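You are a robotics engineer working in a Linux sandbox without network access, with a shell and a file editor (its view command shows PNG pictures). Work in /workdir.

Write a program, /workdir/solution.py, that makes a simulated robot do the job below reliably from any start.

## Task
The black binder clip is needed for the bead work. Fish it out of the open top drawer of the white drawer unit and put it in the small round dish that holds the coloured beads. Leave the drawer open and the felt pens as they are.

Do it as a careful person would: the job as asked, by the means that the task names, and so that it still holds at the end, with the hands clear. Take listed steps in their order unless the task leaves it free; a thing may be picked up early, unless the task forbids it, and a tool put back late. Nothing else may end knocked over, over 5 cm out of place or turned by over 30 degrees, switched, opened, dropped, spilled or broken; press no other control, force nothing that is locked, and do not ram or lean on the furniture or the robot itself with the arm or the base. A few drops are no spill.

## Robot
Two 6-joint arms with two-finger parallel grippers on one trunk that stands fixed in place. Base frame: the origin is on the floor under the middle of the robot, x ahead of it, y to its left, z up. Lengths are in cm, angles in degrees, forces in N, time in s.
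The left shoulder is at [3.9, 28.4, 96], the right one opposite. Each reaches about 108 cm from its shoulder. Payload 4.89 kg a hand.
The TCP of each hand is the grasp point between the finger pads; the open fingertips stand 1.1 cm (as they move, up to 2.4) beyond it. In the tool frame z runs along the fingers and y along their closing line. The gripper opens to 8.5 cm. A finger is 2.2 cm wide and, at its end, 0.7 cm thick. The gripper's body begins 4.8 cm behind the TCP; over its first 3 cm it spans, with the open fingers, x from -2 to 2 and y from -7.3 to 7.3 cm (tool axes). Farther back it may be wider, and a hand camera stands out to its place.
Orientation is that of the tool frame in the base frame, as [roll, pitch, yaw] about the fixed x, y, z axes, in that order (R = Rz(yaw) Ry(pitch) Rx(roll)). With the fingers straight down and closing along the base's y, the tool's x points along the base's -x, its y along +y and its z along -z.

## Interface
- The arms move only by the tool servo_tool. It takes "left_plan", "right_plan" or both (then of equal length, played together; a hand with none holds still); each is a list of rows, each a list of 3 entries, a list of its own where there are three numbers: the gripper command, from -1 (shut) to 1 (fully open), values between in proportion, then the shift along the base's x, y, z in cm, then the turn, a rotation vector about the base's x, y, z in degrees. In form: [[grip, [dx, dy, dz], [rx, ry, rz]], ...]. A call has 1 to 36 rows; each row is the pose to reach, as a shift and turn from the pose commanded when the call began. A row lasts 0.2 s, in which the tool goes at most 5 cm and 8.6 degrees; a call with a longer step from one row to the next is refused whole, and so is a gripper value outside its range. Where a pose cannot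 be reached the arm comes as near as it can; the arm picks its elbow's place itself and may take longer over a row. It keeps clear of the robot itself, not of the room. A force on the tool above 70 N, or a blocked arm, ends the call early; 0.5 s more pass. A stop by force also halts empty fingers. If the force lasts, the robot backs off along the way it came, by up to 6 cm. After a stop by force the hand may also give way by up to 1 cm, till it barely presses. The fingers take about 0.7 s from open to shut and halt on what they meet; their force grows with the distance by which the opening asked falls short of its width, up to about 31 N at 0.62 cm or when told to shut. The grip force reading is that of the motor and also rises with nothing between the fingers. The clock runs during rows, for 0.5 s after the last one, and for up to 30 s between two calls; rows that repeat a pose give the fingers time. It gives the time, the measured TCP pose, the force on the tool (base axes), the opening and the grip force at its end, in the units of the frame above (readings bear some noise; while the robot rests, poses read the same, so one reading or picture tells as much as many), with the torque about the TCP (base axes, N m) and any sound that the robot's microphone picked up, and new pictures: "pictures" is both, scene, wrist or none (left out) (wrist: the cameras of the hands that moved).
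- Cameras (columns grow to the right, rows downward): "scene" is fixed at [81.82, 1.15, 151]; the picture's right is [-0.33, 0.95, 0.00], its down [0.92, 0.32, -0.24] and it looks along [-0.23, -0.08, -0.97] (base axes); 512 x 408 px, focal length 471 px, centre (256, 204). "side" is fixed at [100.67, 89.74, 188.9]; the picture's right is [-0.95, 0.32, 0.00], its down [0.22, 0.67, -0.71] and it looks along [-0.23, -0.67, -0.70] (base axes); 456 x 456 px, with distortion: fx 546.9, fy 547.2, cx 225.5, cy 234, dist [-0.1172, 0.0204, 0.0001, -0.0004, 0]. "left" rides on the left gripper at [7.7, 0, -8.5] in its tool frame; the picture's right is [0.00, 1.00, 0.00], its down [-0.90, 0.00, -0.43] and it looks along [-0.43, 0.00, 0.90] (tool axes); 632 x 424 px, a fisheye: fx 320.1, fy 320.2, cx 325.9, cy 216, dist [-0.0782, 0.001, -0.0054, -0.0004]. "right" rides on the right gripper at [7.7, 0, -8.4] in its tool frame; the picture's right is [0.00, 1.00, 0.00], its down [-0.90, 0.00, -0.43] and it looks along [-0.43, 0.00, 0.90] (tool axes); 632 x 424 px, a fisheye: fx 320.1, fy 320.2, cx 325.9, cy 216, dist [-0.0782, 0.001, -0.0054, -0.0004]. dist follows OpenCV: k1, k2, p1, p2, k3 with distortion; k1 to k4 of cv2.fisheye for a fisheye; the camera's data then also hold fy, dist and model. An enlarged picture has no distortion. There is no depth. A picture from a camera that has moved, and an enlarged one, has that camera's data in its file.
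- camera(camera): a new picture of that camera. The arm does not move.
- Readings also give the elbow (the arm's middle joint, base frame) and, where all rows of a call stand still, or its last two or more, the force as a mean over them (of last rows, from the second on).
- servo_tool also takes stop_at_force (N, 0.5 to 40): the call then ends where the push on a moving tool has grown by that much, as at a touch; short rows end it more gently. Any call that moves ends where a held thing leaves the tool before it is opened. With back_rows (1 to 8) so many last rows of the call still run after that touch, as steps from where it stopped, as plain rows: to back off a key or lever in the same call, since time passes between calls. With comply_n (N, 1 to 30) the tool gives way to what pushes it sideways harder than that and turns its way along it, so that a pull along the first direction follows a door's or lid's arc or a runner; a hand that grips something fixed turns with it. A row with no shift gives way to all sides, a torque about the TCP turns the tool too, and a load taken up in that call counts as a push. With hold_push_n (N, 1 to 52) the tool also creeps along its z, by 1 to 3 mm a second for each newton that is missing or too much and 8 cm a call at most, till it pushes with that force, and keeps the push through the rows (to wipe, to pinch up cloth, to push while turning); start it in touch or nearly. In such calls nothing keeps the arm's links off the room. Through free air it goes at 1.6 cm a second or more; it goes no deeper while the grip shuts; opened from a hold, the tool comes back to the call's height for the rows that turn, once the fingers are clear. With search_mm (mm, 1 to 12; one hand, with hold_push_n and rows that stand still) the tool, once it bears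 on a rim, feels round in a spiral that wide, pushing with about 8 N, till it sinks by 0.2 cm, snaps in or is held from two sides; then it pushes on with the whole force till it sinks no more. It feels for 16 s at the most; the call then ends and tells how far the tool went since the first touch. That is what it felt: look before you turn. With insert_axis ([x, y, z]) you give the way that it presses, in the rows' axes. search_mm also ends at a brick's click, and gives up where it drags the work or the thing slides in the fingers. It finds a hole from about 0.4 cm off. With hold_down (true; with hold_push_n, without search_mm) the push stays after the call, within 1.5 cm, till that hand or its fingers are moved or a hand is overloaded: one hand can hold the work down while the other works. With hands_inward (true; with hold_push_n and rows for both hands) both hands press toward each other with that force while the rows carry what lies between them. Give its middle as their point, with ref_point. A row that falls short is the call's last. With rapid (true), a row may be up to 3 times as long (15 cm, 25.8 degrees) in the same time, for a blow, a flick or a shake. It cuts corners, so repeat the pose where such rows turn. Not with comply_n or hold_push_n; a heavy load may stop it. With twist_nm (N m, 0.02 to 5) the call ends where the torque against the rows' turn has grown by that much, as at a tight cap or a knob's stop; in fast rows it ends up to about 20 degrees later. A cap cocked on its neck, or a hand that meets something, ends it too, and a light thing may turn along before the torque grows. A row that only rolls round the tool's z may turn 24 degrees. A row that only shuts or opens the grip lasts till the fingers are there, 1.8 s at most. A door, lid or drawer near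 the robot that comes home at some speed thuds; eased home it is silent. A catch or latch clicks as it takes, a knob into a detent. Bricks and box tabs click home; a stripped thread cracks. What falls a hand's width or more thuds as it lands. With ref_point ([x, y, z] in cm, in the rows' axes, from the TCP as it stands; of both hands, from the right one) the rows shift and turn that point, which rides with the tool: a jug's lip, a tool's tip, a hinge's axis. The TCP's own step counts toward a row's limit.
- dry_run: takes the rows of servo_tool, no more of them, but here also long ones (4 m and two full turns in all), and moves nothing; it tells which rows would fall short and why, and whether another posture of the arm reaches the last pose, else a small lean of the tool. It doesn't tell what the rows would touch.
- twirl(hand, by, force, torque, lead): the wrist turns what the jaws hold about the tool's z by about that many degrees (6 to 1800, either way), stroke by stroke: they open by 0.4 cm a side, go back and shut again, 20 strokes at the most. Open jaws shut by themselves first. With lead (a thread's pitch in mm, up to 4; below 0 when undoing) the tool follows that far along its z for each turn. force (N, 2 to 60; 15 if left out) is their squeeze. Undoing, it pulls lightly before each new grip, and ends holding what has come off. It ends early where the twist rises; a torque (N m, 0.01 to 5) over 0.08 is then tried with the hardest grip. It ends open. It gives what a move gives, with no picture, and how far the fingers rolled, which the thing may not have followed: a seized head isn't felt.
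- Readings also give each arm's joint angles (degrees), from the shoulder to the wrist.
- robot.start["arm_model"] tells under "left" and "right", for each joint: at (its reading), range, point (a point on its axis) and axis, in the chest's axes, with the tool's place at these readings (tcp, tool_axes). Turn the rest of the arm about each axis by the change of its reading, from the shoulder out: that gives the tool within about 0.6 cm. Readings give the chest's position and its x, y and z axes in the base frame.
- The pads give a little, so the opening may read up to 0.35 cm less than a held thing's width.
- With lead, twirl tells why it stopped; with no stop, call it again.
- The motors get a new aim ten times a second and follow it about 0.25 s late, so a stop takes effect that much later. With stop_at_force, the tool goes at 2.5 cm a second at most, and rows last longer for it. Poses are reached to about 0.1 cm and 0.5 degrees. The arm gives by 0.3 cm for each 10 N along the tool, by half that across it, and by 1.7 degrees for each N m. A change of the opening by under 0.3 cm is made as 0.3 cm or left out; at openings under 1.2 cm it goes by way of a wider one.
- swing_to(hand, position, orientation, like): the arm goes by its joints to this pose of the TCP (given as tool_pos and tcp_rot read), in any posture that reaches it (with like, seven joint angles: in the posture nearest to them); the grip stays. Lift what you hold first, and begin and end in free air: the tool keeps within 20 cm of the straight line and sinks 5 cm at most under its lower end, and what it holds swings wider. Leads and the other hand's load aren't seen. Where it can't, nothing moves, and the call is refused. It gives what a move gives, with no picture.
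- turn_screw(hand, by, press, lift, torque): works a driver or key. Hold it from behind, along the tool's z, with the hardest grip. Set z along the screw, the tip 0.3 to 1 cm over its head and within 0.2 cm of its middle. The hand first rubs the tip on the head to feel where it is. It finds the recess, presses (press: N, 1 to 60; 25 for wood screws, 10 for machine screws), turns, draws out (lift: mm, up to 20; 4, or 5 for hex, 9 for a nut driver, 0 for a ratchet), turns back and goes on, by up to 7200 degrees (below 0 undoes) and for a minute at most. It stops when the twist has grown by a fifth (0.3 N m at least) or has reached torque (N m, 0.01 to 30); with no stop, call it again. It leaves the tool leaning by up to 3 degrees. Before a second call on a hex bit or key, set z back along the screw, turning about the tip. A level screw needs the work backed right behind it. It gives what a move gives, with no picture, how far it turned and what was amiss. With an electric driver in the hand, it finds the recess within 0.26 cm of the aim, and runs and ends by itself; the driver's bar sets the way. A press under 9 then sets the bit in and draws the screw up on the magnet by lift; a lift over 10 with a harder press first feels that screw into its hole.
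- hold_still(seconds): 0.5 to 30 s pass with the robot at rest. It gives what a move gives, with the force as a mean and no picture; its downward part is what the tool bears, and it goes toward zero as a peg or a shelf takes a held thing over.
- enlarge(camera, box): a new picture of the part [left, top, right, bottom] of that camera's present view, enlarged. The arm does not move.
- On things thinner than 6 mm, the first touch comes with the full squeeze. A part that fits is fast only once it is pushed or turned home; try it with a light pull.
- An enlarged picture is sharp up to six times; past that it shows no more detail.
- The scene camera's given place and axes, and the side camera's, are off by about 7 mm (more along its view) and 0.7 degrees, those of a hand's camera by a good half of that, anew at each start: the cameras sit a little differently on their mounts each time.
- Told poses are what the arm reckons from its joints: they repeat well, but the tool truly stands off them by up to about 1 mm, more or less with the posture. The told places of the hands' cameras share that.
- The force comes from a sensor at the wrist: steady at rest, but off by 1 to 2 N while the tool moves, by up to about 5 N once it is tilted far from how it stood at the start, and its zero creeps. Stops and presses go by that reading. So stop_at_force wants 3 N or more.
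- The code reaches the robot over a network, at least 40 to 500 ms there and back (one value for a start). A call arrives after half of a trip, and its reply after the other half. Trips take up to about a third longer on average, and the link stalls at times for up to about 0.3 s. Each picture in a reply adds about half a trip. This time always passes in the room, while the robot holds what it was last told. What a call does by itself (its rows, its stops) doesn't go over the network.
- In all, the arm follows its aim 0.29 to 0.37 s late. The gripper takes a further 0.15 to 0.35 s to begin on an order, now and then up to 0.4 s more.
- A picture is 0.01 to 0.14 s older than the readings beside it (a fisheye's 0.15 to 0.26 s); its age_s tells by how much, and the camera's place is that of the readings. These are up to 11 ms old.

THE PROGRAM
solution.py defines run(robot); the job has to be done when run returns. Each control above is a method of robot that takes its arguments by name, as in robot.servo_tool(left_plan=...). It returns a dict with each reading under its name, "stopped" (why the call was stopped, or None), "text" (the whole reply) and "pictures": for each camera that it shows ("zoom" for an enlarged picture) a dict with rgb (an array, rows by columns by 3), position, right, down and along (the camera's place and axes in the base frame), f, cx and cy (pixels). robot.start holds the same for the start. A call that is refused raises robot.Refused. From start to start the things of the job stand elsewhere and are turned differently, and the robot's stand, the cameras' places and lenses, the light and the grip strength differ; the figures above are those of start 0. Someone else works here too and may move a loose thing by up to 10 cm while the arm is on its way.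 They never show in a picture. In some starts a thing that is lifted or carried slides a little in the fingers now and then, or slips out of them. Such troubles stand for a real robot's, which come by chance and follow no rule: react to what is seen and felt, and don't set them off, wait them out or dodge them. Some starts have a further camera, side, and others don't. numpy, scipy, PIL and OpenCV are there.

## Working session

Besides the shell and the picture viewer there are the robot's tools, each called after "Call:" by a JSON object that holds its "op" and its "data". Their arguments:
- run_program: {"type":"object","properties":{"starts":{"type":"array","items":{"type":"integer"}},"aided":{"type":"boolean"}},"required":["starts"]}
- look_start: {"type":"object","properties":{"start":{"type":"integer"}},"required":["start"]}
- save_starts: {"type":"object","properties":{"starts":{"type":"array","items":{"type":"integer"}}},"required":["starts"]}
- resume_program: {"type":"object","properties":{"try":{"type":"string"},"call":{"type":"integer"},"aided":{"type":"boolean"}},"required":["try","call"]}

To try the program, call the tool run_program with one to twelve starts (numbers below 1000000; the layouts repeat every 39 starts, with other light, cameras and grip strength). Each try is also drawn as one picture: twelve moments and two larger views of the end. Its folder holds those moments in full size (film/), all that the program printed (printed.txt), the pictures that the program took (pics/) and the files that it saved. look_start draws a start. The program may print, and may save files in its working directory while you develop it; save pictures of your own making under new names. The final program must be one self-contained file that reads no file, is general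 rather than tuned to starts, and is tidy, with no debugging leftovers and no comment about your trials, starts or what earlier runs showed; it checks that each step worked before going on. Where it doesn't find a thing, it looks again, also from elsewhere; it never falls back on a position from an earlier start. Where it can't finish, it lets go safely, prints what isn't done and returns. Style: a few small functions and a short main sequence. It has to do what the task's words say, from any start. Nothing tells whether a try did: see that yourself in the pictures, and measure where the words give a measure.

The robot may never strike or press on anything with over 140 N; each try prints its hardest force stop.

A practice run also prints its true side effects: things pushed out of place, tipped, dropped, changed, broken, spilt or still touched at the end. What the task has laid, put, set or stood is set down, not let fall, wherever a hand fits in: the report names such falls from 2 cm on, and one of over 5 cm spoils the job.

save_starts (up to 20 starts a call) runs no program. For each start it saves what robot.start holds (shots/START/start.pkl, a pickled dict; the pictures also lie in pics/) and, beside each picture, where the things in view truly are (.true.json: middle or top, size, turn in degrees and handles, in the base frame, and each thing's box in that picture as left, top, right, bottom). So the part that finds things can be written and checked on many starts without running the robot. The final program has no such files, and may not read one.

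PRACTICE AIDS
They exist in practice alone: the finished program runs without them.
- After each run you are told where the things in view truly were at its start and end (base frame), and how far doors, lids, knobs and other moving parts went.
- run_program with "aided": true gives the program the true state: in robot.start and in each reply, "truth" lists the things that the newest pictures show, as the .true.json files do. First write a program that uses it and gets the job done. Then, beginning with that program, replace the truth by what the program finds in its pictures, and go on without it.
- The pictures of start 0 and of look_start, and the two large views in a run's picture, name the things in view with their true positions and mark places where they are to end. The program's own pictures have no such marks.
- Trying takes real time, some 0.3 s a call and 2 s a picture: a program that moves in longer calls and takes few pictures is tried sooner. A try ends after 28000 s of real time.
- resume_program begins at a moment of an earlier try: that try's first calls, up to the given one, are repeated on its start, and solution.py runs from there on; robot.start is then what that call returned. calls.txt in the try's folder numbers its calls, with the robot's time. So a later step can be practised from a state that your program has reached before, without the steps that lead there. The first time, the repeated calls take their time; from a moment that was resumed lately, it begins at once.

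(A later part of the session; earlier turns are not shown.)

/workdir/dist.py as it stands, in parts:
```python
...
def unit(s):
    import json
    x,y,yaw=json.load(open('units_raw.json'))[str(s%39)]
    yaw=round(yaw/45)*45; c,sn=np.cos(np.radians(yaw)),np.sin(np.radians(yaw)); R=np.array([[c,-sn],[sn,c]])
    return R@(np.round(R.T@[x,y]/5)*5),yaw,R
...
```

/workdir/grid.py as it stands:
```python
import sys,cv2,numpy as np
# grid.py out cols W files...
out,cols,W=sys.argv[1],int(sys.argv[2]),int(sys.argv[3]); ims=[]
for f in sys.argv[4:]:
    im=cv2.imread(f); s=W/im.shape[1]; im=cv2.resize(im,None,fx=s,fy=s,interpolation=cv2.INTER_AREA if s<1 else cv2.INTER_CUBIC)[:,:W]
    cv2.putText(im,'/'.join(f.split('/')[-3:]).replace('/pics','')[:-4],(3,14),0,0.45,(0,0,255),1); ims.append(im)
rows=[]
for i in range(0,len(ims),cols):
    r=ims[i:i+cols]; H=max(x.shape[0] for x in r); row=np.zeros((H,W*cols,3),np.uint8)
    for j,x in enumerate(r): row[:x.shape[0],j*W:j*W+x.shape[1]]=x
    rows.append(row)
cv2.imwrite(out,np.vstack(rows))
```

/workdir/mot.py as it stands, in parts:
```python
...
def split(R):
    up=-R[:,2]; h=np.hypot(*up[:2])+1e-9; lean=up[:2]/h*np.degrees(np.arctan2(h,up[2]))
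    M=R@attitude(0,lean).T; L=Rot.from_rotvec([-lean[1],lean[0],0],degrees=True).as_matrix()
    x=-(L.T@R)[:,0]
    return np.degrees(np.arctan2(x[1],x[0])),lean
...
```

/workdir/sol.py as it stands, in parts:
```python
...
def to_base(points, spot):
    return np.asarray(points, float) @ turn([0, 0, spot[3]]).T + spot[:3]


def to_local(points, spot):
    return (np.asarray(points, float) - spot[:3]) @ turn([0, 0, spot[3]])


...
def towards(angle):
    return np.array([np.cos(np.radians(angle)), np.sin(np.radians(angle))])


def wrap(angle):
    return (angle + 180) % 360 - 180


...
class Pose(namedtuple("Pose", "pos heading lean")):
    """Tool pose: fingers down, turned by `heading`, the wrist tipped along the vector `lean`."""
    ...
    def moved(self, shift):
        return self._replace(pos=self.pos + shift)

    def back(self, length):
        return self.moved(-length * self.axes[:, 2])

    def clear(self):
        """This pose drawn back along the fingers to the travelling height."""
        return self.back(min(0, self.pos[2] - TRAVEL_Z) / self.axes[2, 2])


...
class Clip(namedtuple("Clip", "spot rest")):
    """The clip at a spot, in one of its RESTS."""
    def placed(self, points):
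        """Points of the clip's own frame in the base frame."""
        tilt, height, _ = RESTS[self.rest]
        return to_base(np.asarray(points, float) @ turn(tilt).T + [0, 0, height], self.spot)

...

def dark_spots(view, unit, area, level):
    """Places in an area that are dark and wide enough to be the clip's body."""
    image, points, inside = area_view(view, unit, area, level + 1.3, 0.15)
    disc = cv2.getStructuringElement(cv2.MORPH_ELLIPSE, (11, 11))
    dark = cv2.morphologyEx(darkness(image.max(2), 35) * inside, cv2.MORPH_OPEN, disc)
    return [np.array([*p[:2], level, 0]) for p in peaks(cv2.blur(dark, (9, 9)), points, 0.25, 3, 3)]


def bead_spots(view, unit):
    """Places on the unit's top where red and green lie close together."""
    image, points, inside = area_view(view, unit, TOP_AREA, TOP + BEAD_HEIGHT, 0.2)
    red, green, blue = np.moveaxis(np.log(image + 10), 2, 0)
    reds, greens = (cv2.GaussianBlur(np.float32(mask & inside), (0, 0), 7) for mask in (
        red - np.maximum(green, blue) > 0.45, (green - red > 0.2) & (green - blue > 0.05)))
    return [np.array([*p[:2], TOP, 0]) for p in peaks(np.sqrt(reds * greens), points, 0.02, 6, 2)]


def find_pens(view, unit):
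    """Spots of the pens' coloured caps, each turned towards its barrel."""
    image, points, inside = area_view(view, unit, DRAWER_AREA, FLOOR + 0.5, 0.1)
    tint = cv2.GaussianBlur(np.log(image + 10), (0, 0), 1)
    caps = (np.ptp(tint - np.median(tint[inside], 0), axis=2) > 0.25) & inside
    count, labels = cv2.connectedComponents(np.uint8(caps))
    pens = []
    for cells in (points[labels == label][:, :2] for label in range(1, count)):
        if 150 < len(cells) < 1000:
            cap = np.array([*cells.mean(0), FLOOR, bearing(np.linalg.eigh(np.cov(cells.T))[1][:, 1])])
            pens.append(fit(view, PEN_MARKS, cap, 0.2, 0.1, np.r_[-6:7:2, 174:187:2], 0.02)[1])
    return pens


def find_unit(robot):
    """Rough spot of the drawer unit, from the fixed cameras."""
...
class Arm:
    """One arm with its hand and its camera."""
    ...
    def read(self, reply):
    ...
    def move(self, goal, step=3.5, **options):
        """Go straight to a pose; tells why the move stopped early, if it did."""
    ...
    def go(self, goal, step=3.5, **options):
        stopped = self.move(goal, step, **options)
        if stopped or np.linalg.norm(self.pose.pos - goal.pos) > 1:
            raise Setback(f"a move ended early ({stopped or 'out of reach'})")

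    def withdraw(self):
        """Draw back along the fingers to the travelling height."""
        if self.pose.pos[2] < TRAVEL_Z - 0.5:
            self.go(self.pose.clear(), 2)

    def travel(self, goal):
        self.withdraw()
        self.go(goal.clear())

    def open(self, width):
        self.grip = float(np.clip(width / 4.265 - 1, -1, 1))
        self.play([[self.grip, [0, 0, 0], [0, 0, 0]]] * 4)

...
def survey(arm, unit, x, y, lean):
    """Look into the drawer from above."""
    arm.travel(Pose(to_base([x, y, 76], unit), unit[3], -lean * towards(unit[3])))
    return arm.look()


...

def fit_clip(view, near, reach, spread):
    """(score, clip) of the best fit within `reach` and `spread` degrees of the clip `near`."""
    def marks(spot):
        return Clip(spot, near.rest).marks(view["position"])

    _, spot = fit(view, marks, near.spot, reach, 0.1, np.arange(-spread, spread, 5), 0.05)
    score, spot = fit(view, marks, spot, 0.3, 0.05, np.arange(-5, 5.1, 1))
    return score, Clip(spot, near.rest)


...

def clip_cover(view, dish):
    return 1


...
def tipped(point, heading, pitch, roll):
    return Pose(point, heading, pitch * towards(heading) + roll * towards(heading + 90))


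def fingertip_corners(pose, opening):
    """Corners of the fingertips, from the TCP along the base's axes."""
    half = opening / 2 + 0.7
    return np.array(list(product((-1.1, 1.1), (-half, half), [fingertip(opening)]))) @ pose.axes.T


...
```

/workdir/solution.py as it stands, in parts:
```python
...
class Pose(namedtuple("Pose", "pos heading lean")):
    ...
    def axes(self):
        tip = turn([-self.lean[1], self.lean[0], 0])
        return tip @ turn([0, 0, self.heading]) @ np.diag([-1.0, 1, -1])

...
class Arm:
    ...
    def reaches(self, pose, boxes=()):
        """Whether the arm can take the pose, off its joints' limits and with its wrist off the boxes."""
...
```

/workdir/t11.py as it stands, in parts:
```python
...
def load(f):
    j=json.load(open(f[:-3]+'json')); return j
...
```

Call:
{"op": "run_program", "data": {"starts": [3,12,1,22], "aided": true}}

```text
start 3: the program ran to its end; ended at 140 s after 109 calls; force stops 0; side effects: none; picture: runs/009_start3/film.png
truly, at the start (base frame, cm): binder clip middle [45.7, -58.1, 49.9], turned 82.0 degrees; bead dish top [68.9, -84.6, 60.4], turned 40.0 degrees; top drawer unit drawer middle [50.1, -43.0, 50.3], slid to 30.0 (shut 0.0, open 45.5); eraser middle [91.2, -29.0, 75.6], turned -105.0 degrees; brown felt pen cap middle [49.8, -42.0, 49.5], turned 145.0 degrees
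truly, at the end (base frame, cm): binder clip middle [52.6, -60.4, 49.9], turned 82.0 degrees; bead dish top [68.9, -84.6, 60.4], turned 40.0 degrees; brown felt pen middle [53.1, -38.6, 49.5], turned 147.0 degrees; top drawer unit drawer middle [50.1, -43.0, 50.3], slid to 30.0 (shut 0.0, open 45.5); teal felt pen middle [51.0, -36.4, 49.5], turned 147.0 degrees; purple felt pen middle [48.9, -34.3, 49.5], turned 147.0 degrees; brown felt pen cap middle [49.8, -42.0, 49.5], turned 145.0 degrees; teal felt pen cap middle [47.7, -39.9, 49.5], turned 145.0 degrees; orange felt pen middle [46.7, -32.2, 49.5], turned 147.0 degrees; purple felt pen cap middle [45.5, -37.8, 49.5], turned 145.0 degrees; orange felt pen cap middle [43.4, -35.6, 49.5], turned 145.0 degrees; pink felt pen middle [44.6, -30.1, 49.5], turned 147.0 degrees; pink felt pen cap middle [41.3, -33.5, 49.5], turned 145.0 degrees; cover of the winter sticker book middle [75.7, -55.8, 61.0], turned to -0.0 degrees (shut 0.0, open 183.0); winter sticker book middle [75.7, -55.8, 60.5], turned -131.0 degrees; eraser middle [91.2, -29.0, 75.6], turned -105.0 degrees
truly, parts that move: top drawer unit drawer slides from 0 (shut) to 455 (open) mm: 300 at the start, 300 to 300 on the way, 300 at the end; cover of the winter sticker book turns from 0 (shut) to 183 (open) degrees: -0 at the start, -0 to -0 on the way, -0 at the end; middle drawer unit drawer slides from 0 (shut) to 455 (open) mm: 0 at the start, 0 to 0 on the way, 0 at the end; pedal bin lid turns from 0 (shut) to 94 (open) degrees: -0 at the start, -0 to -0 on the way, -0 at the end
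Trying again: the fingertips did not land on the clip.
Trying again: the hand does not get at the clip.
Trying again: the hand does not get at the clip.
Trying again: the hand does not get at the clip.
Trying again: the hand does not get at the clip.
Trying again: the hand does not get at the clip.

start 12: the program ran to its end; ended at 138 s after 79 calls; force stops 0; side effects: none; picture: runs/009_start12/film.png
truly, at the start (base frame, cm): binder clip middle [74.4, 10.7, 49.9], turned -156.0 degrees; bead dish top [87.9, -7.4, 60.4], turned -65.0 degrees; eraser middle [90.0, 44.0, 75.6], turned -60.0 degrees; planner cover middle [95.0, 58.4, 76.6], turned to -0.0 degrees (shut 0.0, open 178.0); sticky notes middle [101.0, 43.0, 75.5], turned -82.0 degrees; disc-bound planner middle [95.0, 59.3, 76.0], turned -90.0 degrees; scrap of backing paper middle [76.0, 72.0, 75.1], its own corners [[74.4, 74.5, 75.2], [73.1, 72.7, 75.2], [77.6, 69.5, 75.3], [78.9, 71.3, 75.3]], 100% lying open; scrap of backing paper middle [73.5, 76.5, 75.1], its own corners [[71.5, 78.1, 75.2], [72.4, 74.2, 75.2], [75.5, 74.9, 75.1], [74.7, 78.8, 75.1]], 100% lying open
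truly, at the end (base frame, cm): binder clip middle [87.9, -7.8, 62.3], turned -158.0 degrees; bead dish top [87.9, -7.5, 60.4], turned -65.0 degrees; bead dish middle [87.9, -7.5, 61.6], turned -65.0 degrees; wooden bead middle [86.5, -6.7, 61.0], turned -65.0 degrees; wooden bead middle [88.2, -5.9, 61.0], turned -65.0 degrees; wooden bead middle [86.8, -8.5, 61.0], turned -65.0 degrees; wooden bead middle [89.4, -7.3, 61.0], turned -65.0 degrees; wooden bead middle [88.6, -8.9, 61.0], turned -65.0 degrees; cover of the winter sticker book middle [98.0, 14.0, 61.0], turned to -0.0 degrees (shut 0.0, open 183.0); winter sticker book middle [98.0, 14.0, 60.5], turned -86.0 degrees; top drawer unit drawer middle [70.8, 5.0, 50.3], slid to 30.0 (shut 0.0, open 45.5); brown felt pen cap middle [69.9, 5.5, 49.5], turned -170.0 degrees; teal felt pen cap middle [66.9, 5.5, 49.5], turned -170.0 degrees; brown felt pen middle [69.8, 10.3, 49.5], turned -168.0 degrees; purple felt pen cap middle [63.9, 5.5, 49.5], turned -170.0 degrees; teal felt pen middle [66.8, 10.3, 49.5], turned -168.0 degrees
truly, parts that move: planner cover turns from 0 (shut) to 178 (open) degrees: -0 at the start, -0 to -0 on the way, -0 at the end; top drawer unit drawer slides from 0 (shut) to 455 (open) mm: 300 at the start, 300 to 300 on the way, 300 at the end; cover of the winter sticker book turns from 0 (shut) to 183 (open) degrees: -0 at the start, -0 to -0 on the way, -0 at the end
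Trying again: the clip still cannot be grasped.

start 1: the program ran to its end; ended at 85 s after 49 calls; force stops 0; side effects: none; picture: runs/009_start1/film.png
truly, at the start (base frame, cm): binder clip middle [76.2, 3.0, 49.9], turned 165.0 degrees; bead dish top [100.5, -12.6, 60.4], turned -3.0 degrees; eraser middle [90.0, 44.0, 75.6], turned -60.0 degrees; orange felt pen middle [60.8, 10.3, 49.5], turned -168.0 degrees; pink felt pen middle [57.8, 10.3, 49.5], turned -168.0 degrees; purple felt pen middle [63.8, 10.3, 49.5], turned -168.0 degrees; teal felt pen middle [66.8, 10.3, 49.5], turned -168.0 degrees; brown felt pen middle [69.8, 10.3, 49.5], turned -168.0 degrees
truly, at the end (base frame, cm): binder clip middle [100.7, -13.2, 62.3], turned 130.0 degrees; bead dish top [100.5, -12.6, 60.4], turned -3.0 degrees; wooden bead middle [99.2, -13.4, 61.0], turned -3.0 degrees; bead dish middle [100.5, -12.6, 61.6], turned -3.0 degrees; wooden bead middle [100.9, -14.1, 61.0], turned -3.0 degrees; wooden bead middle [99.3, -11.6, 61.0], turned -3.0 degrees; wooden bead middle [102.0, -12.7, 61.0], turned -3.0 degrees; wooden bead middle [101.1, -11.2, 61.0], turned -3.0 degrees; brown washi tape middle [124.0, -4.0, 60.7], turned -31.0 degrees; cover of the winter sticker book middle [98.0, 14.0, 61.0], turned to -0.0 degrees (shut 0.0, open 183.0); winter sticker book middle [98.0, 14.0, 60.5], turned -86.0 degrees; white washi tape middle [122.0, 3.0, 60.7], turned -50.0 degrees; orange washi tape middle [124.0, 10.0, 60.7], turned -43.0 degrees; top drawer unit drawer middle [70.8, 5.0, 50.3], slid to 30.0 (shut 0.0, open 45.5); brown felt pen cap middle [69.9, 5.5, 49.5], turned -170.0 degrees; middle drawer unit drawer middle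 [100.4, 5.0, 34.8], slid to 0.0 (shut 0.0, open 45.5)
truly, parts that move: top drawer unit drawer slides from 0 (shut) to 455 (open) mm: 300 at the start, 300 to 300 on the way, 300 at the end; cover of the winter sticker book turns from 0 (shut) to 183 (open) degrees: -0 at the start, -0 to -0 on the way, -0 at the end; middle drawer unit drawer slides from 0 (shut) to 455 (open) mm: 0 at the start, 0 to 0 on the way, 0 at the end

start 22: the program ran to its end; ended at 390 s after 228 calls; force stops 0; side effects: none; picture: runs/009_start22/film.png
truly, at the start (base frame, cm): binder clip middle [70.1, -13.1, 49.9], turned 36.0 degrees; bead dish top [85.8, -6.4, 60.4], turned -36.0 degrees; eraser middle [90.0, 39.0, 75.6], turned -60.0 degrees; sticky notes middle [101.0, 38.0, 75.5], turned -82.0 degrees; teal felt pen middle [66.8, 5.3, 49.5], turned -168.0 degrees; brown felt pen middle [69.8, 5.3, 49.5], turned -168.0 degrees; purple felt pen middle [63.8, 5.3, 49.5], turned -168.0 degrees; orange felt pen middle [60.8, 5.3, 49.5], turned -168.0 degrees; pink felt pen middle [57.8, 5.3, 49.5], turned -168.0 degrees; wooden bead middle [85.3, -4.9, 61.0], turned -36.0 degrees; cover of the winter sticker book middle [98.0, 9.0, 61.0], turned to -0.0 degrees (shut 0.0, open 183.0); planner cover middle [95.0, 53.4, 76.6], turned to -0.0 degrees (shut 0.0, open 178.0); winter sticker book middle [98.0, 9.0, 60.5], turned -86.0 degrees; wooden bead middle [84.2, -6.4, 61.0], turned -36.0 degrees; top drawer unit drawer middle [70.8, 0.0, 50.3], slid to 30.0 (shut 0.0, open 45.5); disc-bound planner middle [95.0, 54.3, 76.0], turned -90.0 degrees
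truly, at the end (base frame, cm): binder clip middle [79.1, -9.6, 49.9], turned 39.0 degrees; bead dish top [85.8, -6.4, 60.4], turned -36.0 degrees; top drawer unit drawer middle [70.7, 0.0, 50.3], slid to 30.09 (shut 0.0, open 45.5); brown felt pen cap middle [69.8, 0.5, 49.5], turned -170.0 degrees; teal felt pen cap middle [66.8, 0.5, 49.5], turned -170.0 degrees; purple felt pen cap middle [63.8, 0.5, 49.5], turned -170.0 degrees; orange felt pen cap middle [60.8, 0.5, 49.5], turned -170.0 degrees; wooden bead middle [84.2, -6.4, 61.0], turned -36.0 degrees; brown felt pen middle [69.7, 5.3, 49.5], turned -168.0 degrees; wooden bead middle [85.3, -7.9, 61.0], turned -36.0 degrees; teal felt pen middle [66.7, 5.3, 49.5], turned -168.0 degrees; wooden bead middle [85.3, -4.9, 61.0], turned -36.0 degrees; bead dish middle [85.8, -6.4, 61.6], turned -36.0 degrees; pink felt pen cap middle [57.8, 0.5, 49.5], turned -170.0 degrees; wooden bead middle [87.0, -7.3, 61.0], turned -36.0 degrees; purple felt pen middle [63.7, 5.3, 49.5], turned -168.0 degrees
truly, parts that move: cover of the winter sticker book turns from 0 (shut) to 183 (open) degrees: -0 at the start, -0 to -0 on the way, -0 at the end; planner cover turns from 0 (shut) to 178 (open) degrees: -0 at the start, -0 to -0 on the way, -0 at the end; top drawer unit drawer slides from 0 (shut) to 455 (open) mm: 300 at the start, 300 to 300.9 on the way, 300.9 at the end
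Trying again: the fingers did not close on the clip's body.
Trying again: the fingers did not close on the clip's body.
Trying again: the clip still cannot be grasped.
Trying again: the clip still cannot be grasped.
Trying again: the clip still cannot be grasped.
Trying again: the clip still cannot be grasped.
```

```bash
cd /workdir && cat > lg.py <<'E'
import sys,re
# lg.py run [from to]: compact log
L=open(f'runs/{sys.argv[1]}/dbg.txt').read().split('\n'); out=[]; fits=[]
def flush():
    if fits: out.append(max(fits,key=lambda l:float(l.split()[1]))+('  all '+' '.join(l.split()[1][:4] for l in fits) if len(fits)>1 else '')); fits.clear()
for l in L:
    l=re.sub(r'(\d\.\d\d)\d+',r'\1',l); l=re.sub(r' \d+\.\ds$','',l)
    if l.startswith('fit_clip'):
        fits.append(l)
        if len(fits)==3: flush()
        continue
    flush()
    if l.startswith(('bead_spots','find_pens','dark_spots','clip_cover')) and '-a' not in sys.argv: continue
    if l.startswith('   mv') and '-m' not in sys.argv:
        m=re.search(r'\[(.*?)\]',l); z=float(m.group(1).split(',')[2])
        if not ('stopped' in l or 'heard' in l or z<54.3 or 60<z<66): continue
    out.append(l.replace('stopped in row','STOP').replace('(right hand): the force on the tool changed by as','force').replace(', ',',')[:170])
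n=[int(a) for a in sys.argv[2:] if a.lstrip('-').isdigit()]
print('\n'.join(out[slice(*n) if n else slice(None)]))
E
python3 lg.py 009_start3 0 22; echo; python3 lg.py 009_start12; echo;  python3 lg.py 009_start22 0 62
```

```text
find_unit [54.55,-49.1,0.0,-43.84]
refine_unit [57.15,-49.6,0.0,-44.84]
fit_rim 0.82 [69.06,-84.55,60.0,0.0]
fit_clip 0.76 [47.4, -58.08, 49.0, 80.0] flat | true [47.3, -58.33, 49.9] 82.0 0  all 0.76 0.41 0.40
plan_grasp None
plan_press [47.37,-57.8,53.34] h 300 p -32.0 r -0.0 gap 0.92
plan_drag [0.0,7.0,0.0]
fit_clip 0.54 [47.3, -58.33, 49.0, 77.0] flat | true [47.3, -58.33, 49.9] 82.0 0
   mv t 35.5 [47.42,-58.28,52.85] w 0.0 F [-0.3,0.5,-0.1] 
fit_rim 0.67 [68.91,-84.65,60.0,0.0]
fit_clip 0.21 [70.1, -41.13, 49.0, -44.0] flat | true [54.2, -60.63, 49.9] 82.0 0  all 0.21 0.15 0.15
fit_clip 0.17 [67.05, -39.53, 49.0, -137.0] flat | true [54.2, -60.63, 49.9] 82.0 0  all 0.17 0.15 0.17
fit_clip 0.23 [49.95, -63.63, 49.0, -44.0] flat | true [54.2, -60.63, 49.9] 82.0 0  all 0.23 0.20 0.21
fit_clip 0.23 [51.05, -62.98, 49.0, 46.0] flat | true [54.2, -60.63, 49.9] 82.0 0  all 0.23 0.20 0.15
fit_clip 0.21 [39.25, -29.98, 49.0, -41.0] on its end | true [54.2, -60.63, 49.9] 82.0 0  all 0.20 0.10 0.21
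fit_clip 0.40 [28.65, -40.98, 49.0, 122.0] on its end | true [54.2, -60.63, 49.9] 82.0 0  all 0.28 0.37 0.40
fit_clip 0.28 [71.75, -41.98, 49.0, 44.0] flat | true [54.2, -60.63, 49.9] 82.0 0  all 0.28 0.23 0.18
fit_clip 0.51 [54.35, -60.18, 49.0, 80.0] flat | true [54.2, -60.63, 49.9] 82.0 0  all 0.51 0.20 0.43
plan_grasp None
plan_press SETBACK the hand does not get at the clip
fit_rim 0.67 [69.01,-84.6,60.0,0.0]
fit_clip 0.20 [70.1, -41.13, 49.0, -45.0] flat | true [54.2, -60.63, 49.9] 82.0 0  all 0.20 0.15 0.15

find_unit [81.49,4.48,0.0,-0.9]
refine_unit [80.39,4.88,0.0,-0.15]
fit_rim 0.82 [87.79,-7.49,60.0,0.0]
fit_clip 0.73 [73.69, 12.06, 49.0, -159.0] flat | true [73.74, 12.18, 49.9] -156.0 0  all 0.73 0.25 0.36
plan_grasp None
plan_press [73.64,12.2,53.12] h 30 p 0.0 r 0.0 gap 2.1
plan_drag [0.0,3.0,0.0]
fit_clip 0.64 [73.69, 12.06, 49.0, -156.0] flat | true [73.74, 12.18, 49.9] -156.0 0
   mv t 35.0 [73.75,12.22,53.03] w 0.0 F [-0.1,-0.7,0.3] STOP 13 force mu
   mv t 38.4 [73.73,15.17,52.99] w 0.0 F [0.7,-1.1,4.5] 
fit_clip 0.73 [73.64, 15.06, 49.0, -157.0] flat | true [73.74, 15.18, 49.9] -156.0 0  all 0.73 0.37 0.38
plan_grasp None
plan_press [73.58,15.19,53.12] h 30 p 0.0 r 0.0 gap 2.16
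plan_drag [-0.0,-3.0,0.0]
fit_clip 0.68 [73.69, 15.06, 49.0, -156.0] flat | true [73.74, 15.18, 49.9] -156.0 0
   mv t 59.7 [73.68,15.22,53.04] w 0.0 F [0.4,-0.4,0.0] STOP 12 force mu
   mv t 63.0 [73.73,12.24,52.23] w 0.0 F [0.0,0.0,0.1] 
   mv t 64.8 [73.68,12.22,54.23] w 0.0 F [0.2,-0.6,-0.2] 
fit_clip 0.72 [73.74, 15.06, 49.0, -157.0] flat | true [73.84, 15.18, 49.9] -156.0 0  all 0.72 0.34 0.28
plan_grasp None
plan_press [73.68,15.19,53.12] h 30 p 0.0 r 0.0 gap 2.06
plan_drag [-0.0,-3.0,0.0]
fit_clip 0.64 [73.79, 15.11, 49.0, -157.0] flat | true [73.84, 15.18, 49.9] -156.0 0
   mv t 84.5 [73.73,15.25,53.03] w 0.0 F [-0.3,0.1,1.9] STOP 13 force mu
   mv t 87.8 [73.75,12.31,52.22] w 0.0 F [0.9,-0.7,-0.1] 
   mv t 89.6 [73.75,12.21,54.22] w 0.0 F [0.5,-0.1,-0.4] 
fit_rim 0.62 [87.79,-7.54,60.0,0.0]
fit_clip 0.73 [73.84, 15.16, 49.0, -158.0] flat | true [73.94, 15.28, 49.9] -156.0 0  all 0.73 0.34 0.40
plan_grasp [73.71,15.08,52.02] h -248.0 p 10.0 r 4.0 gap 0.6
fit_clip 0.82 [73.79, 15.11, 49.0, -156.0] flat | true [73.94, 15.28, 49.9] -156.0 0
   mv t 114.7 [73.68,14.99,52.09] w 4.35 F [0.0,-0.5,0.2] 
   mv t 116.8 [73.66,15.03,52.12] w 3.23 F [0.0,-0.5,-0.6] 
plan_release [87.32,-6.9,64.79] 112.84 [-7.92,7.85]
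fit_rim 0.5 [87.69,-7.34,60.0,0.0]
   mv t 129.3 [87.2,-6.75,64.83] w 3.23 F [-0.2,-0.2,0.1] 
   mv t 131.4 [87.2,-6.75,64.83] w 3.92 F [-0.2,-0.6,-0.1] 
fit_rim 0.77 [87.79,-7.54,60.0,0.0]


find_unit [81.06,-0.1,0.0,-0.81]
refine_unit [80.36,-0.15,0.0,-0.56]
fit_rim 0.81 [85.81,-6.48,60.0,0.0]
fit_clip 0.23 [83.76, 14.9, 49.0, 0.0] flat | true [71.05, -14.41, 49.9] 36.0 0  all 0.23 0.18 0.14
fit_clip 0.83 [70.81, -14.25, 49.0, 35.0] flat | true [71.05, -14.41, 49.9] 36.0 0  all 0.83 0.41 0.46
plan_grasp None
plan_press [70.9,-13.62,53.25] h 270 p 8.0 r 0.0 gap 0.78
plan_drag [1.29,4.83,0.0]
fit_clip 0.64 [70.86, -14.15, 49.0, 36.0] flat | true [71.05, -14.41, 49.9] 36.0 0
   mv t 30.9 [70.97,-13.5,52.9] w 0.0 F [0.1,0.2,0.3] STOP 13 force mu
   mv t 35.0 [72.24,-8.71,51.54] w 0.0 F [-1.0,-1.8,2.3] 
   mv t 36.5 [72.19,-8.92,53.47] w 0.0 F [-0.3,0.9,-0.2] 
fit_clip 0.23 [83.76, 14.9, 49.0, 0.0] flat | true [71.37, -13.99, 49.9] 37.0 0  all 0.23 0.20 0.18
fit_clip 0.83 [71.06, -13.85, 49.0, 37.0] flat | true [71.37, -13.99, 49.9] 37.0 0  all 0.83 0.40 0.46
plan_grasp [70.21,-12.71,51.95] h -53.0 p -26.0 r -0.0 gap 0.56
fit_clip 0.70 [71.01, -13.65, 49.0, 36.0] flat | true [71.37, -13.99, 49.9] 37.0 0
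   mv t 55.2 [70.11,-12.54,51.99] w 4.36 F [-0.1,0.3,-0.3] 
   mv t 57.3 [70.14,-12.5,52.1] w 1.44 F [-0.6,0.2,2.4] 
   mv t 59.2 [70.13,-12.51,51.98] w 4.4 F [0.2,0.5,-0.3] 
fit_rim 0.80 [85.66,-6.28,60.0,0.0]
fit_clip 0.23 [83.76, 14.85, 49.0, -1.0] flat | true [71.7, -13.98, 49.9] 38.0 0  all 0.23 0.20 0.15
fit_clip 0.85 [71.31, -13.8, 49.0, 38.0] flat | true [71.7, -13.98, 49.9] 38.0 0  all 0.85 0.40 0.47
plan_grasp [70.44,-12.68,51.95] h -52.0 p -26.0 r 0.0 gap 0.58
fit_clip 0.72 [71.31, -13.65, 49.0, 37.0] flat | true [71.7, -13.98, 49.9] 38.0 0
   mv t 79.6 [70.42,-12.55,51.9] w 4.4 F [0.3,0.6,-0.7] 
   mv t 81.7 [70.42,-12.53,51.91] w 0.0 F [0.6,0.6,-0.6] 
   mv t 83.8 [70.42,-12.53,51.91] w 4.4 F [0.3,0.5,-0.7] 
fit_rim 0.80 [85.61,-6.33,60.0,0.0]
fit_clip 0.73 [79.81, -10.25, 49.0, 41.0] flat | true [80.16, -10.42, 49.9] 41.0 0  all 0.73 0.37 0.23
plan_grasp None
plan_press [79.2,-10.36,53.26] h 0 p -40.0 r -0.0 gap 1.66
plan_drag [-7.0,0.0,0.0]
fit_clip 0.61 [80.01, -10.3, 49.0, 43.0] flat | true [80.16, -10.42, 49.9] 41.0 0
   mv t 105.0 [79.55,-10.37,53.03] w 0.0 F [-0.7,-0.1,0.7] STOP 13 force mu
   mv t 110.1 [72.68,-10.39,51.55] w 0.0 F [2.0,-1.1,2.6] 
   mv t 111.6 [71.25,-10.43,52.86] w 0.0 F [-0.5,-0.2,-0.3] 
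fit_clip 0.75 [79.81, -10.3, 49.0, 41.0] flat | true [80.06, -10.42, 49.9] 41.0 0  all 0.75 0.36 0.38
plan_grasp None
plan_press [79.2,-10.41,53.26] h 0 p -40.0 r -0.0 gap 1.65
plan_drag [-7.0,0.0,0.0]
fit_clip 0.60 [79.96, -10.25, 49.0, 45.0] flat | true [80.06, -10.42, 49.9] 41.0 0
   mv t 129.7 [79.63,-10.38,53.05] w 0.0 F [-0.9,-0.5,1.0] STOP 14 force mu
   mv t 134.8 [72.69,-10.36,51.56] w 0.0 F [1.8,-0.7,3.3] 
   mv t 136.3 [71.29,-10.4,52.85] w 0.0 F [-0.2,-0.5,-0.5] 
fit_clip 0.74 [79.81, -10.3, 49.0, 41.0] flat | true [80.16, -10.42, 49.9] 41.0 0  all 0.74 0.36 0.37
plan_grasp None
plan_press [79.2,-10.41,53.26] h 0 p -40.0 r -0.0 gap 1.65
plan_drag [-7.0,0.0,0.0]
fit_clip 0.60 [80.01, -10.25, 49.0, 45.0] flat | true [80.16, -10.42, 49.9] 41.0 0
   mv t 154.3 [79.56,-10.33,53.0] w 0.0 F [-0.8,-0.3,0.2] STOP 13 force mu
   mv t 159.4 [72.72,-10.28,51.57] w 0.0 F [2.5,-0.6,5.0] 
   mv t 160.9 [71.27,-10.35,52.84] w 0.0 F [0.2,-0.6,-0.1] 
fit_rim 0.60 [85.76,-6.43,60.0,0.0]
fit_clip 0.72 [79.76, -10.4, 49.0, 40.0] flat | true [80.14, -10.54, 49.9] 40.0 0  all 0.72 0.37 0.37
plan_grasp None
plan_press [79.15,-10.51,53.26] h 0 p -40.0 r -0.0 gap 1.59
plan_drag [-7.0,0.0,0.0]
fit_clip 0.60 [79.96, -10.4, 49.0, 43.0] flat | true [80.14, -10.54, 49.9] 40.0 0
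   mv t 181.9 [79.77,-10.47,53.05] w 0.0 F [-0.5,-0.5,0.4] STOP 13 force mu
   mv t 187.0 [72.83,-10.46,51.57] w 0.0 F [1.2,0.2,3.0] 
   mv t 188.5 [71.45,-10.44,52.86] w 0.0 F [-0.1,-0.3,0.1] 
fit_clip 0.72 [79.86, -10.4, 49.0, 40.0] flat | true [80.24, -10.54, 49.9] 40.0 0  all 0.72 0.37 0.23
```

```bash
cd /workdir && python3 lg.py 009_start1 3 14; cat sol.py > solution.py; cat >> solution.py <<'E'

def run(robot):
    arm=Arm(robot,'right'); unit=find_unit(robot)
    def tr():
        r=robot.camera(camera='right'); c=[t for t in r['truth'] if t['name']=='binder clip'][0]
        return np.array([*to_base([0,-1.62,0],np.array([*c['centre'],c['yaw']]))[:2],49,c['yaw']]),c['tilt'],c['centre'][2]
    survey(arm,unit,-15,-1,0); arm.open(0); s,_,_=tr()
    arm.travel(Pose(s[:3]+[0,0,9],0,np.zeros(2)))
    # local direction, contact y, lean kind, lean, force
    for a,cy,kind,lean,F in [(0,-.15,'p',0,4),(180,-.15,'p',0,4),(90,-.8,'p',0,4),(270,0.3,'p',0,4),(90,-.15,'p',0,8),(270,-.15,'p',0,8),
                           (0,-.15,'p',24,4),(180,-.15,'r',24,4),(90,-.7,'p',24,4),(270,0.3,'p',24,4),(45,-.6,'r',24,4),(225,0,'r',24,4),(270,-.3,'p',24,4),(135,-.6,'p',24,4)]:
        s,_,_=tr(); d=s[3]+a; c=Clip(s,'flat').placed([0,cy,.85])
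        h=wrap(d if kind=='p' else d-90); sg=1
        if abs(h-15)>90: h=wrap(h+180); sg=-1
        pose=tipped(c,h,sg*lean*(kind=='p'),sg*lean*(kind=='r')); k=fingertip_corners(pose,0); pose=pose.moved(-k[k[:,2]<k[:,2].min()+.01].mean(0))
        arm.go(pose.back(4)); s2,_,_=tr(); pose=pose.moved(s2[:3]-s[:3]); s=s2; arm.go(pose.back(1),1)
        st=arm.move(pose.back(-.6),.3,stop_at_force=3); z0=arm.pose.pos[2]; sh=2.5*np.r_[towards(d),0]
        r=robot.servo_tool(right_plan=[[-1,(sh*p).tolist(),[0,0,0]] for p in np.r_[np.zeros(5),np.linspace(0,1,8)]],hold_push_n=F,insert_axis=[0,0,-1]); arm.read(r)
        e,t,z=tr(); dz=arm.pose.pos[2]-z0; arm.go(arm.pose.back(4),1)
        print(a,cy,kind,lean,F,'touch',bool(st),'moved %.1f'%((e-s)[:2]@towards(d)),'yaw',e[3]-s[3],'tilt',t,'dz %.2f'%dz,r['right_contact_force'])
E
```

```text
fit_clip 0.81 [76.64, 4.41, 49.0, 164.0] flat | true [76.62, 4.56, 49.9] 165.0 0  all 0.81 0.28 0.38
plan_grasp None
plan_press [77.43,4.56,53.25] h 0 p -8.0 r -0.0 gap 1.35
plan_drag [-6.36,-6.36,0.0]
fit_clip 0.68 [76.59, 4.51, 49.0, 163.0] flat | true [76.62, 4.56, 49.9] 165.0 0
   mv t 34.8 [77.39,4.69,53.08] w 0.0 F [-0.1,-0.1,0.1] STOP 13 force mu
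   mv t 41.0 [71.12,-1.62,52.15] w 0.0 F [0.3,0.9,3.5] 
   mv t 42.8 [70.71,-1.73,53.83] w 0.0 F [0.1,-0.2,-0.8] 
fit_clip 0.79 [72.39, 0.11, 49.0, 165.0] flat | true [72.42, 0.26, 49.9] 165.0 0  all 0.79 0.44 0.47
plan_grasp [72.28,-0.27,51.71] h 75.0 p 0.0 r 0.0 gap 1.04
fit_clip 0.83 [72.39, 0.06, 49.0, 165.0] flat | true [72.42, 0.26, 49.9] 165.0 0
```

Call:
{"op": "run_program", "data": {"starts": [36], "aided": true}}

```text
start 36: the program ran to its end; ended at 230 s after 118 calls; force stops 0; side effects: unit drawer3 was changed; picture: runs/010_start36/film.png
truly, at the start (base frame, cm): binder clip middle [66.0, -1.5, 49.9], turned 24.0 degrees; bead dish top [95.5, -12.6, 60.4], turned -170.0 degrees; eraser middle [90.0, 44.0, 75.6], turned -60.0 degrees; pink felt pen middle [57.8, 10.3, 49.5], turned -168.0 degrees; orange felt pen middle [60.8, 10.3, 49.5], turned -168.0 degrees; purple felt pen middle [63.8, 10.3, 49.5], turned -168.0 degrees; teal felt pen middle [66.8, 10.3, 49.5], turned -168.0 degrees
truly, at the end (base frame, cm): binder clip middle [58.6, -6.2, 49.9], turned 22.0 degrees; bead dish top [95.5, -12.6, 60.4], turned -170.0 degrees; pink felt pen cap middle [55.5, 5.5, 49.5], turned -170.0 degrees; orange felt pen cap middle [58.5, 5.5, 49.5], turned -170.0 degrees; purple felt pen cap middle [61.5, 5.5, 49.5], turned -170.0 degrees; teal felt pen cap middle [64.5, 5.5, 49.5], turned -170.0 degrees; brown felt pen cap middle [67.5, 5.5, 49.5], turned -170.0 degrees; top drawer unit drawer middle [68.4, 5.0, 50.3], slid to 32.42 (shut 0.0, open 45.5); pink felt pen middle [55.4, 10.3, 49.5], turned -168.0 degrees; orange felt pen middle [58.4, 10.3, 49.5], turned -168.0 degrees; purple felt pen middle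 [61.4, 10.3, 49.5], turned -168.0 degrees; teal felt pen middle [64.4, 10.3, 49.5], turned -168.0 degrees; brown felt pen middle [67.4, 10.3, 49.5], turned -168.0 degrees; eraser middle [87.4, 13.1, 49.6], turned -83.0 degrees; wooden bead middle [94.0, -12.9, 61.0], turned -170.0 degrees; wooden bead middle [94.8, -11.2, 61.0], turned -170.0 degrees
truly, parts that move: top drawer unit drawer slides from 0 (shut) to 455 (open) mm: 300 at the start, 297.7 to 324.4 on the way, 324.2 at the end
0 -0.15 p 0 4 touch False moved -6.3 yaw -2.0 tilt 0 dz -0.96 [-2.6, -1.7, 3.6]
180 -0.15 p 0 4 touch True moved 2.5 yaw 0.0 tilt 0 dz -0.04 [0.4, 0.2, 3.0]
90 -0.8 p 0 4 touch True moved 2.5 yaw 0.0 tilt 0 dz 0.00 [-0.1, -1.6, 4.8]
270 0.3 p 0 4 touch True moved 0.9 yaw 0.0 tilt 33 dz -0.42 [-1.6, 0.3, 4.9]
90 -0.15 p 0 8 touch True moved 0.8 yaw 0.0 tilt 0 dz -0.19 [4.1, -4.2, 4.8]
270 -0.15 p 0 8 touch True moved 1.7 yaw 0.0 tilt 24 dz -0.35 [-1.6, 3.6, 8.2]
0 -0.15 p 24 4 touch True moved 2.5 yaw 0.0 tilt 0 dz 0.00 [-2.2, -0.8, 3.0]
180 -0.15 r 24 4 touch True moved 1.6 yaw 0.0 tilt 0 dz 0.22 [4.9, 4.0, 6.4]
90 -0.7 p 24 4 touch True moved 0.0 yaw 0.0 tilt 0 dz -0.21 [-0.8, -0.7, 2.1]
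270 0.3 p 24 4 touch False moved 2.4 yaw 0.0 tilt 0 dz -0.02 [-0.8, 1.0, 3.5]
45 -0.6 r 24 4 touch True moved 2.5 yaw 0.0 tilt 0 dz -0.03 [-1.5, -1.4, 4.5]
225 0 r 24 4 touch True moved 2.4 yaw 0.0 tilt 0 dz -0.01 [0.1, 1.0, 3.8]
270 -0.3 p 24 4 touch True moved 2.5 yaw 0.0 tilt 0 dz 0.02 [-1.5, 1.2, 5.7]
135 -0.6 p 24 4 touch True moved -0.1 yaw 0.0 tilt 0 dz -0.10 [-0.4, -0.2, 1.6]
```

```bash
cd /workdir && rm -f m.png; ls runs/009_start3/pics/*right.png | head -12 | tr '\n' ' '; F=$(ls runs/010_start36/pics/*right.png | tail -9 | head -9 | sed -n '1p;6p'); G=$(ls runs/009_start3/pics/*right.png | sed -n '9p;10p;11p'); python3 grid.py m.png 3 632 $F $G $(ls runs/009_start3/pics/*zoom.png | sed -n '14p')
```

```text
runs/009_start3/pics/000_right.png runs/009_start3/pics/005_right.png runs/009_start3/pics/006_right.png runs/009_start3/pics/007_right.png runs/009_start3/pics/010_right.png runs/009_start3/pics/015_right.png runs/009_start3/pics/021_right.png runs/009_start3/pics/030_right.png runs/009_start3/pics/034_right.png runs/009_start3/pics/040_right.png runs/009_start3/pics/046_right.png runs/009_start3/pics/052_right.png 
```

View /workdir/m.png

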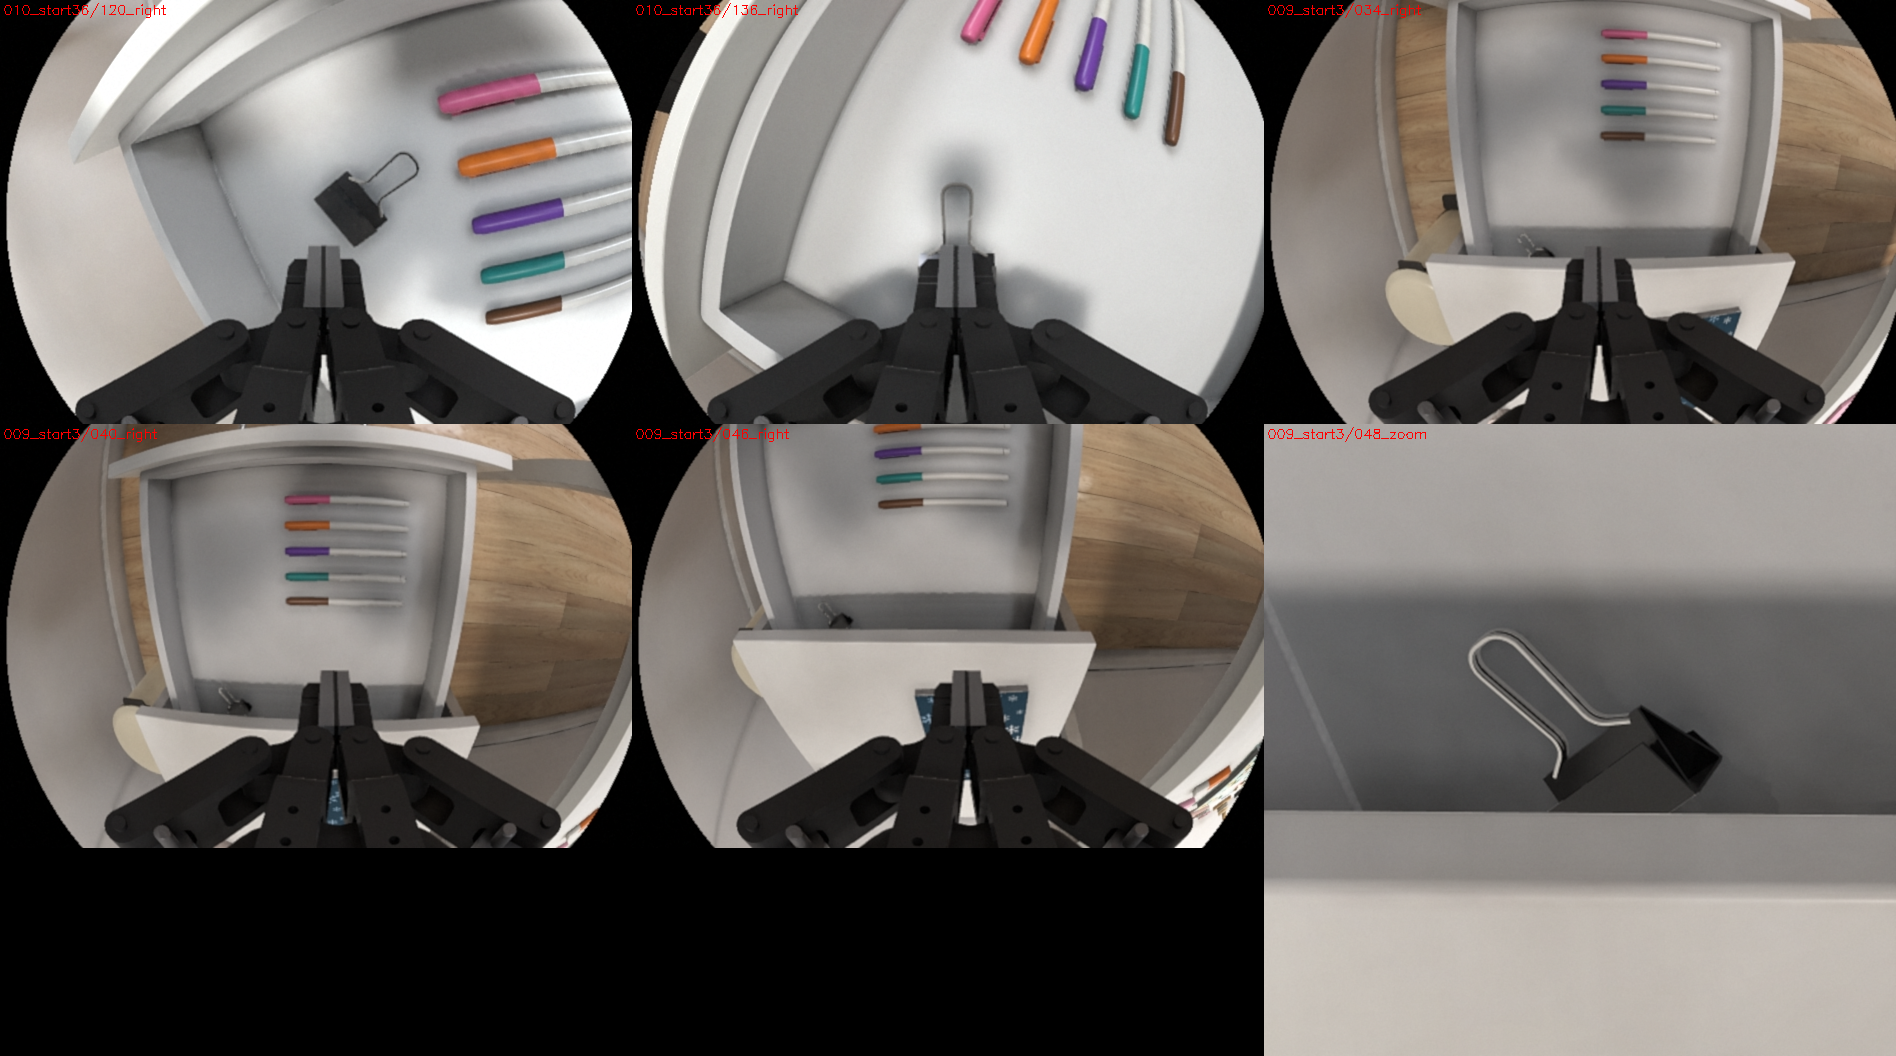

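```bash
cd /workdir && sed -n 18,26p runs/009_start3/calls.txt; cat sol.py > solution.py; cat >> solution.py <<'E'

def run(robot):
    import pickle
    st=pickle.load(open('/workdir/shots/3/start.pkl','rb'))
    robot.start.update({k:st[k] for k in ('arm_model','chest position') if k not in robot.start})
    arm=Arm(robot,'right'); arm.grip=-1; unit=np.array([57.15,-49.6,0,-44.84])
    play=arm.play
    def p(rows,**o):
        r=robot.servo_tool(right_plan=rows,**o); arm.read(r)
        print(r['time_s'],to_local(arm.pose.pos,unit).round(2),arm.width,r['right_contact_force'],r['stopped'] or ''); return r['stopped']
    arm.play=p
    def dr():
        r=robot.camera(camera='scene'); print([(t['now']) for t in r['truth'] if t['name'].startswith('top drawer')])
    def slide(a,b):
        g=Pose(to_base([-29.05-a,-4,57.8],unit),unit[3]+90,np.zeros(2))
        arm.withdraw(); arm.open(3.6); arm.travel(g); arm.go(g.back(4),2); arm.go(g,.6,stop_at_force=6); arm.open(0); dr()
        arm.go(arm.pose.moved(np.r_[(a-b)*towards(unit[3]),0]),.6); dr(); arm.open(3.6); arm.withdraw(); dr()
    slide(0,13); arm.open(8.53); survey(arm,unit,-15,-1,0); survey(arm,unit,-25,-1,25)
    slide(13,0); survey(arm,unit,-25,-1,25)
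E
```

```text
18 29.9 s camera
19 30.2 s enlarge
20 32.0 s servo_tool
21 35.5 s servo_tool
22 38.5 s servo_tool
23 42.2 s servo_tool
24 42.4 s camera
25 42.8 s enlarge
26 43.1 s enlarge
```

Call:
{"op": "resume_program", "data": {"try": "009_start3", "call": 23, "aided": true}}

```text
start 3: the program crashed; ended at 51 s after 3 calls; force stops 0; side effects: none; picture: runs/011_start3/film.png
truly, at the start (base frame, cm): binder clip middle [45.7, -58.1, 49.9], turned 82.0 degrees; bead dish top [68.9, -84.6, 60.4], turned 40.0 degrees; top drawer unit drawer middle [50.1, -43.0, 50.3], slid to 30.0 (shut 0.0, open 45.5); eraser middle [91.2, -29.0, 75.6], turned -105.0 degrees; brown felt pen cap middle [49.8, -42.0, 49.5], turned 145.0 degrees
truly, at the end (base frame, cm): binder clip middle [52.6, -60.4, 49.9], turned 82.0 degrees; bead dish top [68.9, -84.6, 60.4], turned 40.0 degrees; pink felt pen cap middle [41.3, -33.5, 49.5], turned 145.0 degrees; orange felt pen cap middle [43.4, -35.6, 49.5], turned 145.0 degrees; pink felt pen middle [44.6, -30.1, 49.5], turned 147.0 degrees; purple felt pen cap middle [45.5, -37.8, 49.5], turned 145.0 degrees; orange felt pen middle [46.7, -32.2, 49.5], turned 147.0 degrees; teal felt pen cap middle [47.7, -39.9, 49.5], turned 145.0 degrees; purple felt pen middle [48.9, -34.3, 49.5], turned 147.0 degrees; teal felt pen middle [51.0, -36.4, 49.5], turned 147.0 degrees; brown felt pen cap middle [49.8, -42.0, 49.5], turned 145.0 degrees; top drawer unit drawer middle [50.1, -43.0, 50.3], slid to 30.0 (shut 0.0, open 45.5); brown felt pen middle [53.1, -38.6, 49.5], turned 147.0 degrees
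truly, parts that move: top drawer unit drawer slides from 0 (shut) to 455 (open) mm: 300 at the start, 300 to 300 on the way, 300 at the end; cover of the winter sticker book turns from 0 (shut) to 183 (open) degrees: -0 at the start, -0 to -0 on the way, -0 at the end; middle drawer unit drawer slides from 0 (shut) to 455 (open) mm: 0 at the start, 0 to 0 on the way, 0 at the end; pedal bin lid turns from 0 (shut) to 94 (open) degrees: -0 at the start, -0 to -0 on the way, -0 at the end
44.4 [ 34.71 -16.8   70.4 ] 3.61 [0.2, 0.3, 0.2] 
49.3 [-28.98  -4.01  68.53] 3.61 [0.3, 0.5, 0.2] 
50.9 [-29.03  -4.03  63.31] 3.61 [0.3, 0.2, 0.3] 
Traceback (most recent call last):
  File "solution.py", line 795, in run
    slide(0,13); arm.open(8.53); survey(arm,unit,-15,-1,0); survey(arm,unit,-25,-1,25)
    ~~~~~^^^^^^
  File "solution.py", line 793, in slide
    arm.withdraw(); arm.open(3.6); arm.travel(g); arm.go(g.back(4),2); arm.go(g,.6,stop_at_force=6); arm.open(0); dr()
                                                  ~~~~~~^^^^^^^^^^^^^
  File "solution.py", line 401, in go
    raise Setback(f"a move ended early ({stopped or 'out of reach'})")
<run_path>.Setback: a move ended early (out of reach)
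```

```bash
cd /workdir && python3 - <<'E'
s=open('solution.py').read()
s=s[:s.index("    def slide(a,b):")]+'''    def dry(g):
        a=arm.pose; rows=[]
        for q in (g.clear(),g):
            rows.append([1,(q.pos-a.pos).tolist(),np.degrees(cv2.Rodrigues(q.axes@a.axes.T)[0]).ravel().tolist()])
        r=robot.dry_run(right_plan=rows); print({k:v for k,v in r.items() if k!='truth'}, arm.reaches(g))
    dry(Pose(to_base([-29.05,-4,57.8],unit),unit[3]+90,np.zeros(2)))
    dry(Pose(to_base([-19,-17.2,55.2],unit),unit[3],np.zeros(2)))
    def slide(a,b):
        g=Pose(to_base([-6-a,-17.2,55.2],unit),unit[3],np.zeros(2))
        arm.withdraw(); arm.open(3); arm.travel(g); arm.go(g.back(4),2); arm.go(g,.6,stop_at_force=6); arm.open(0); dr()
        arm.go(arm.pose.moved(np.r_[(a-b)*towards(unit[3]),0]),.6); dr(); arm.open(3); arm.withdraw(); dr()
    slide(0,12); arm.open(8.53); survey(arm,unit,-15,-1,0); survey(arm,unit,-22,-1,25)
    slide(12,0); survey(arm,unit,-22,-1,25)
'''
open('solution.py','w').write(s)
E
```

```text
(no output)
```

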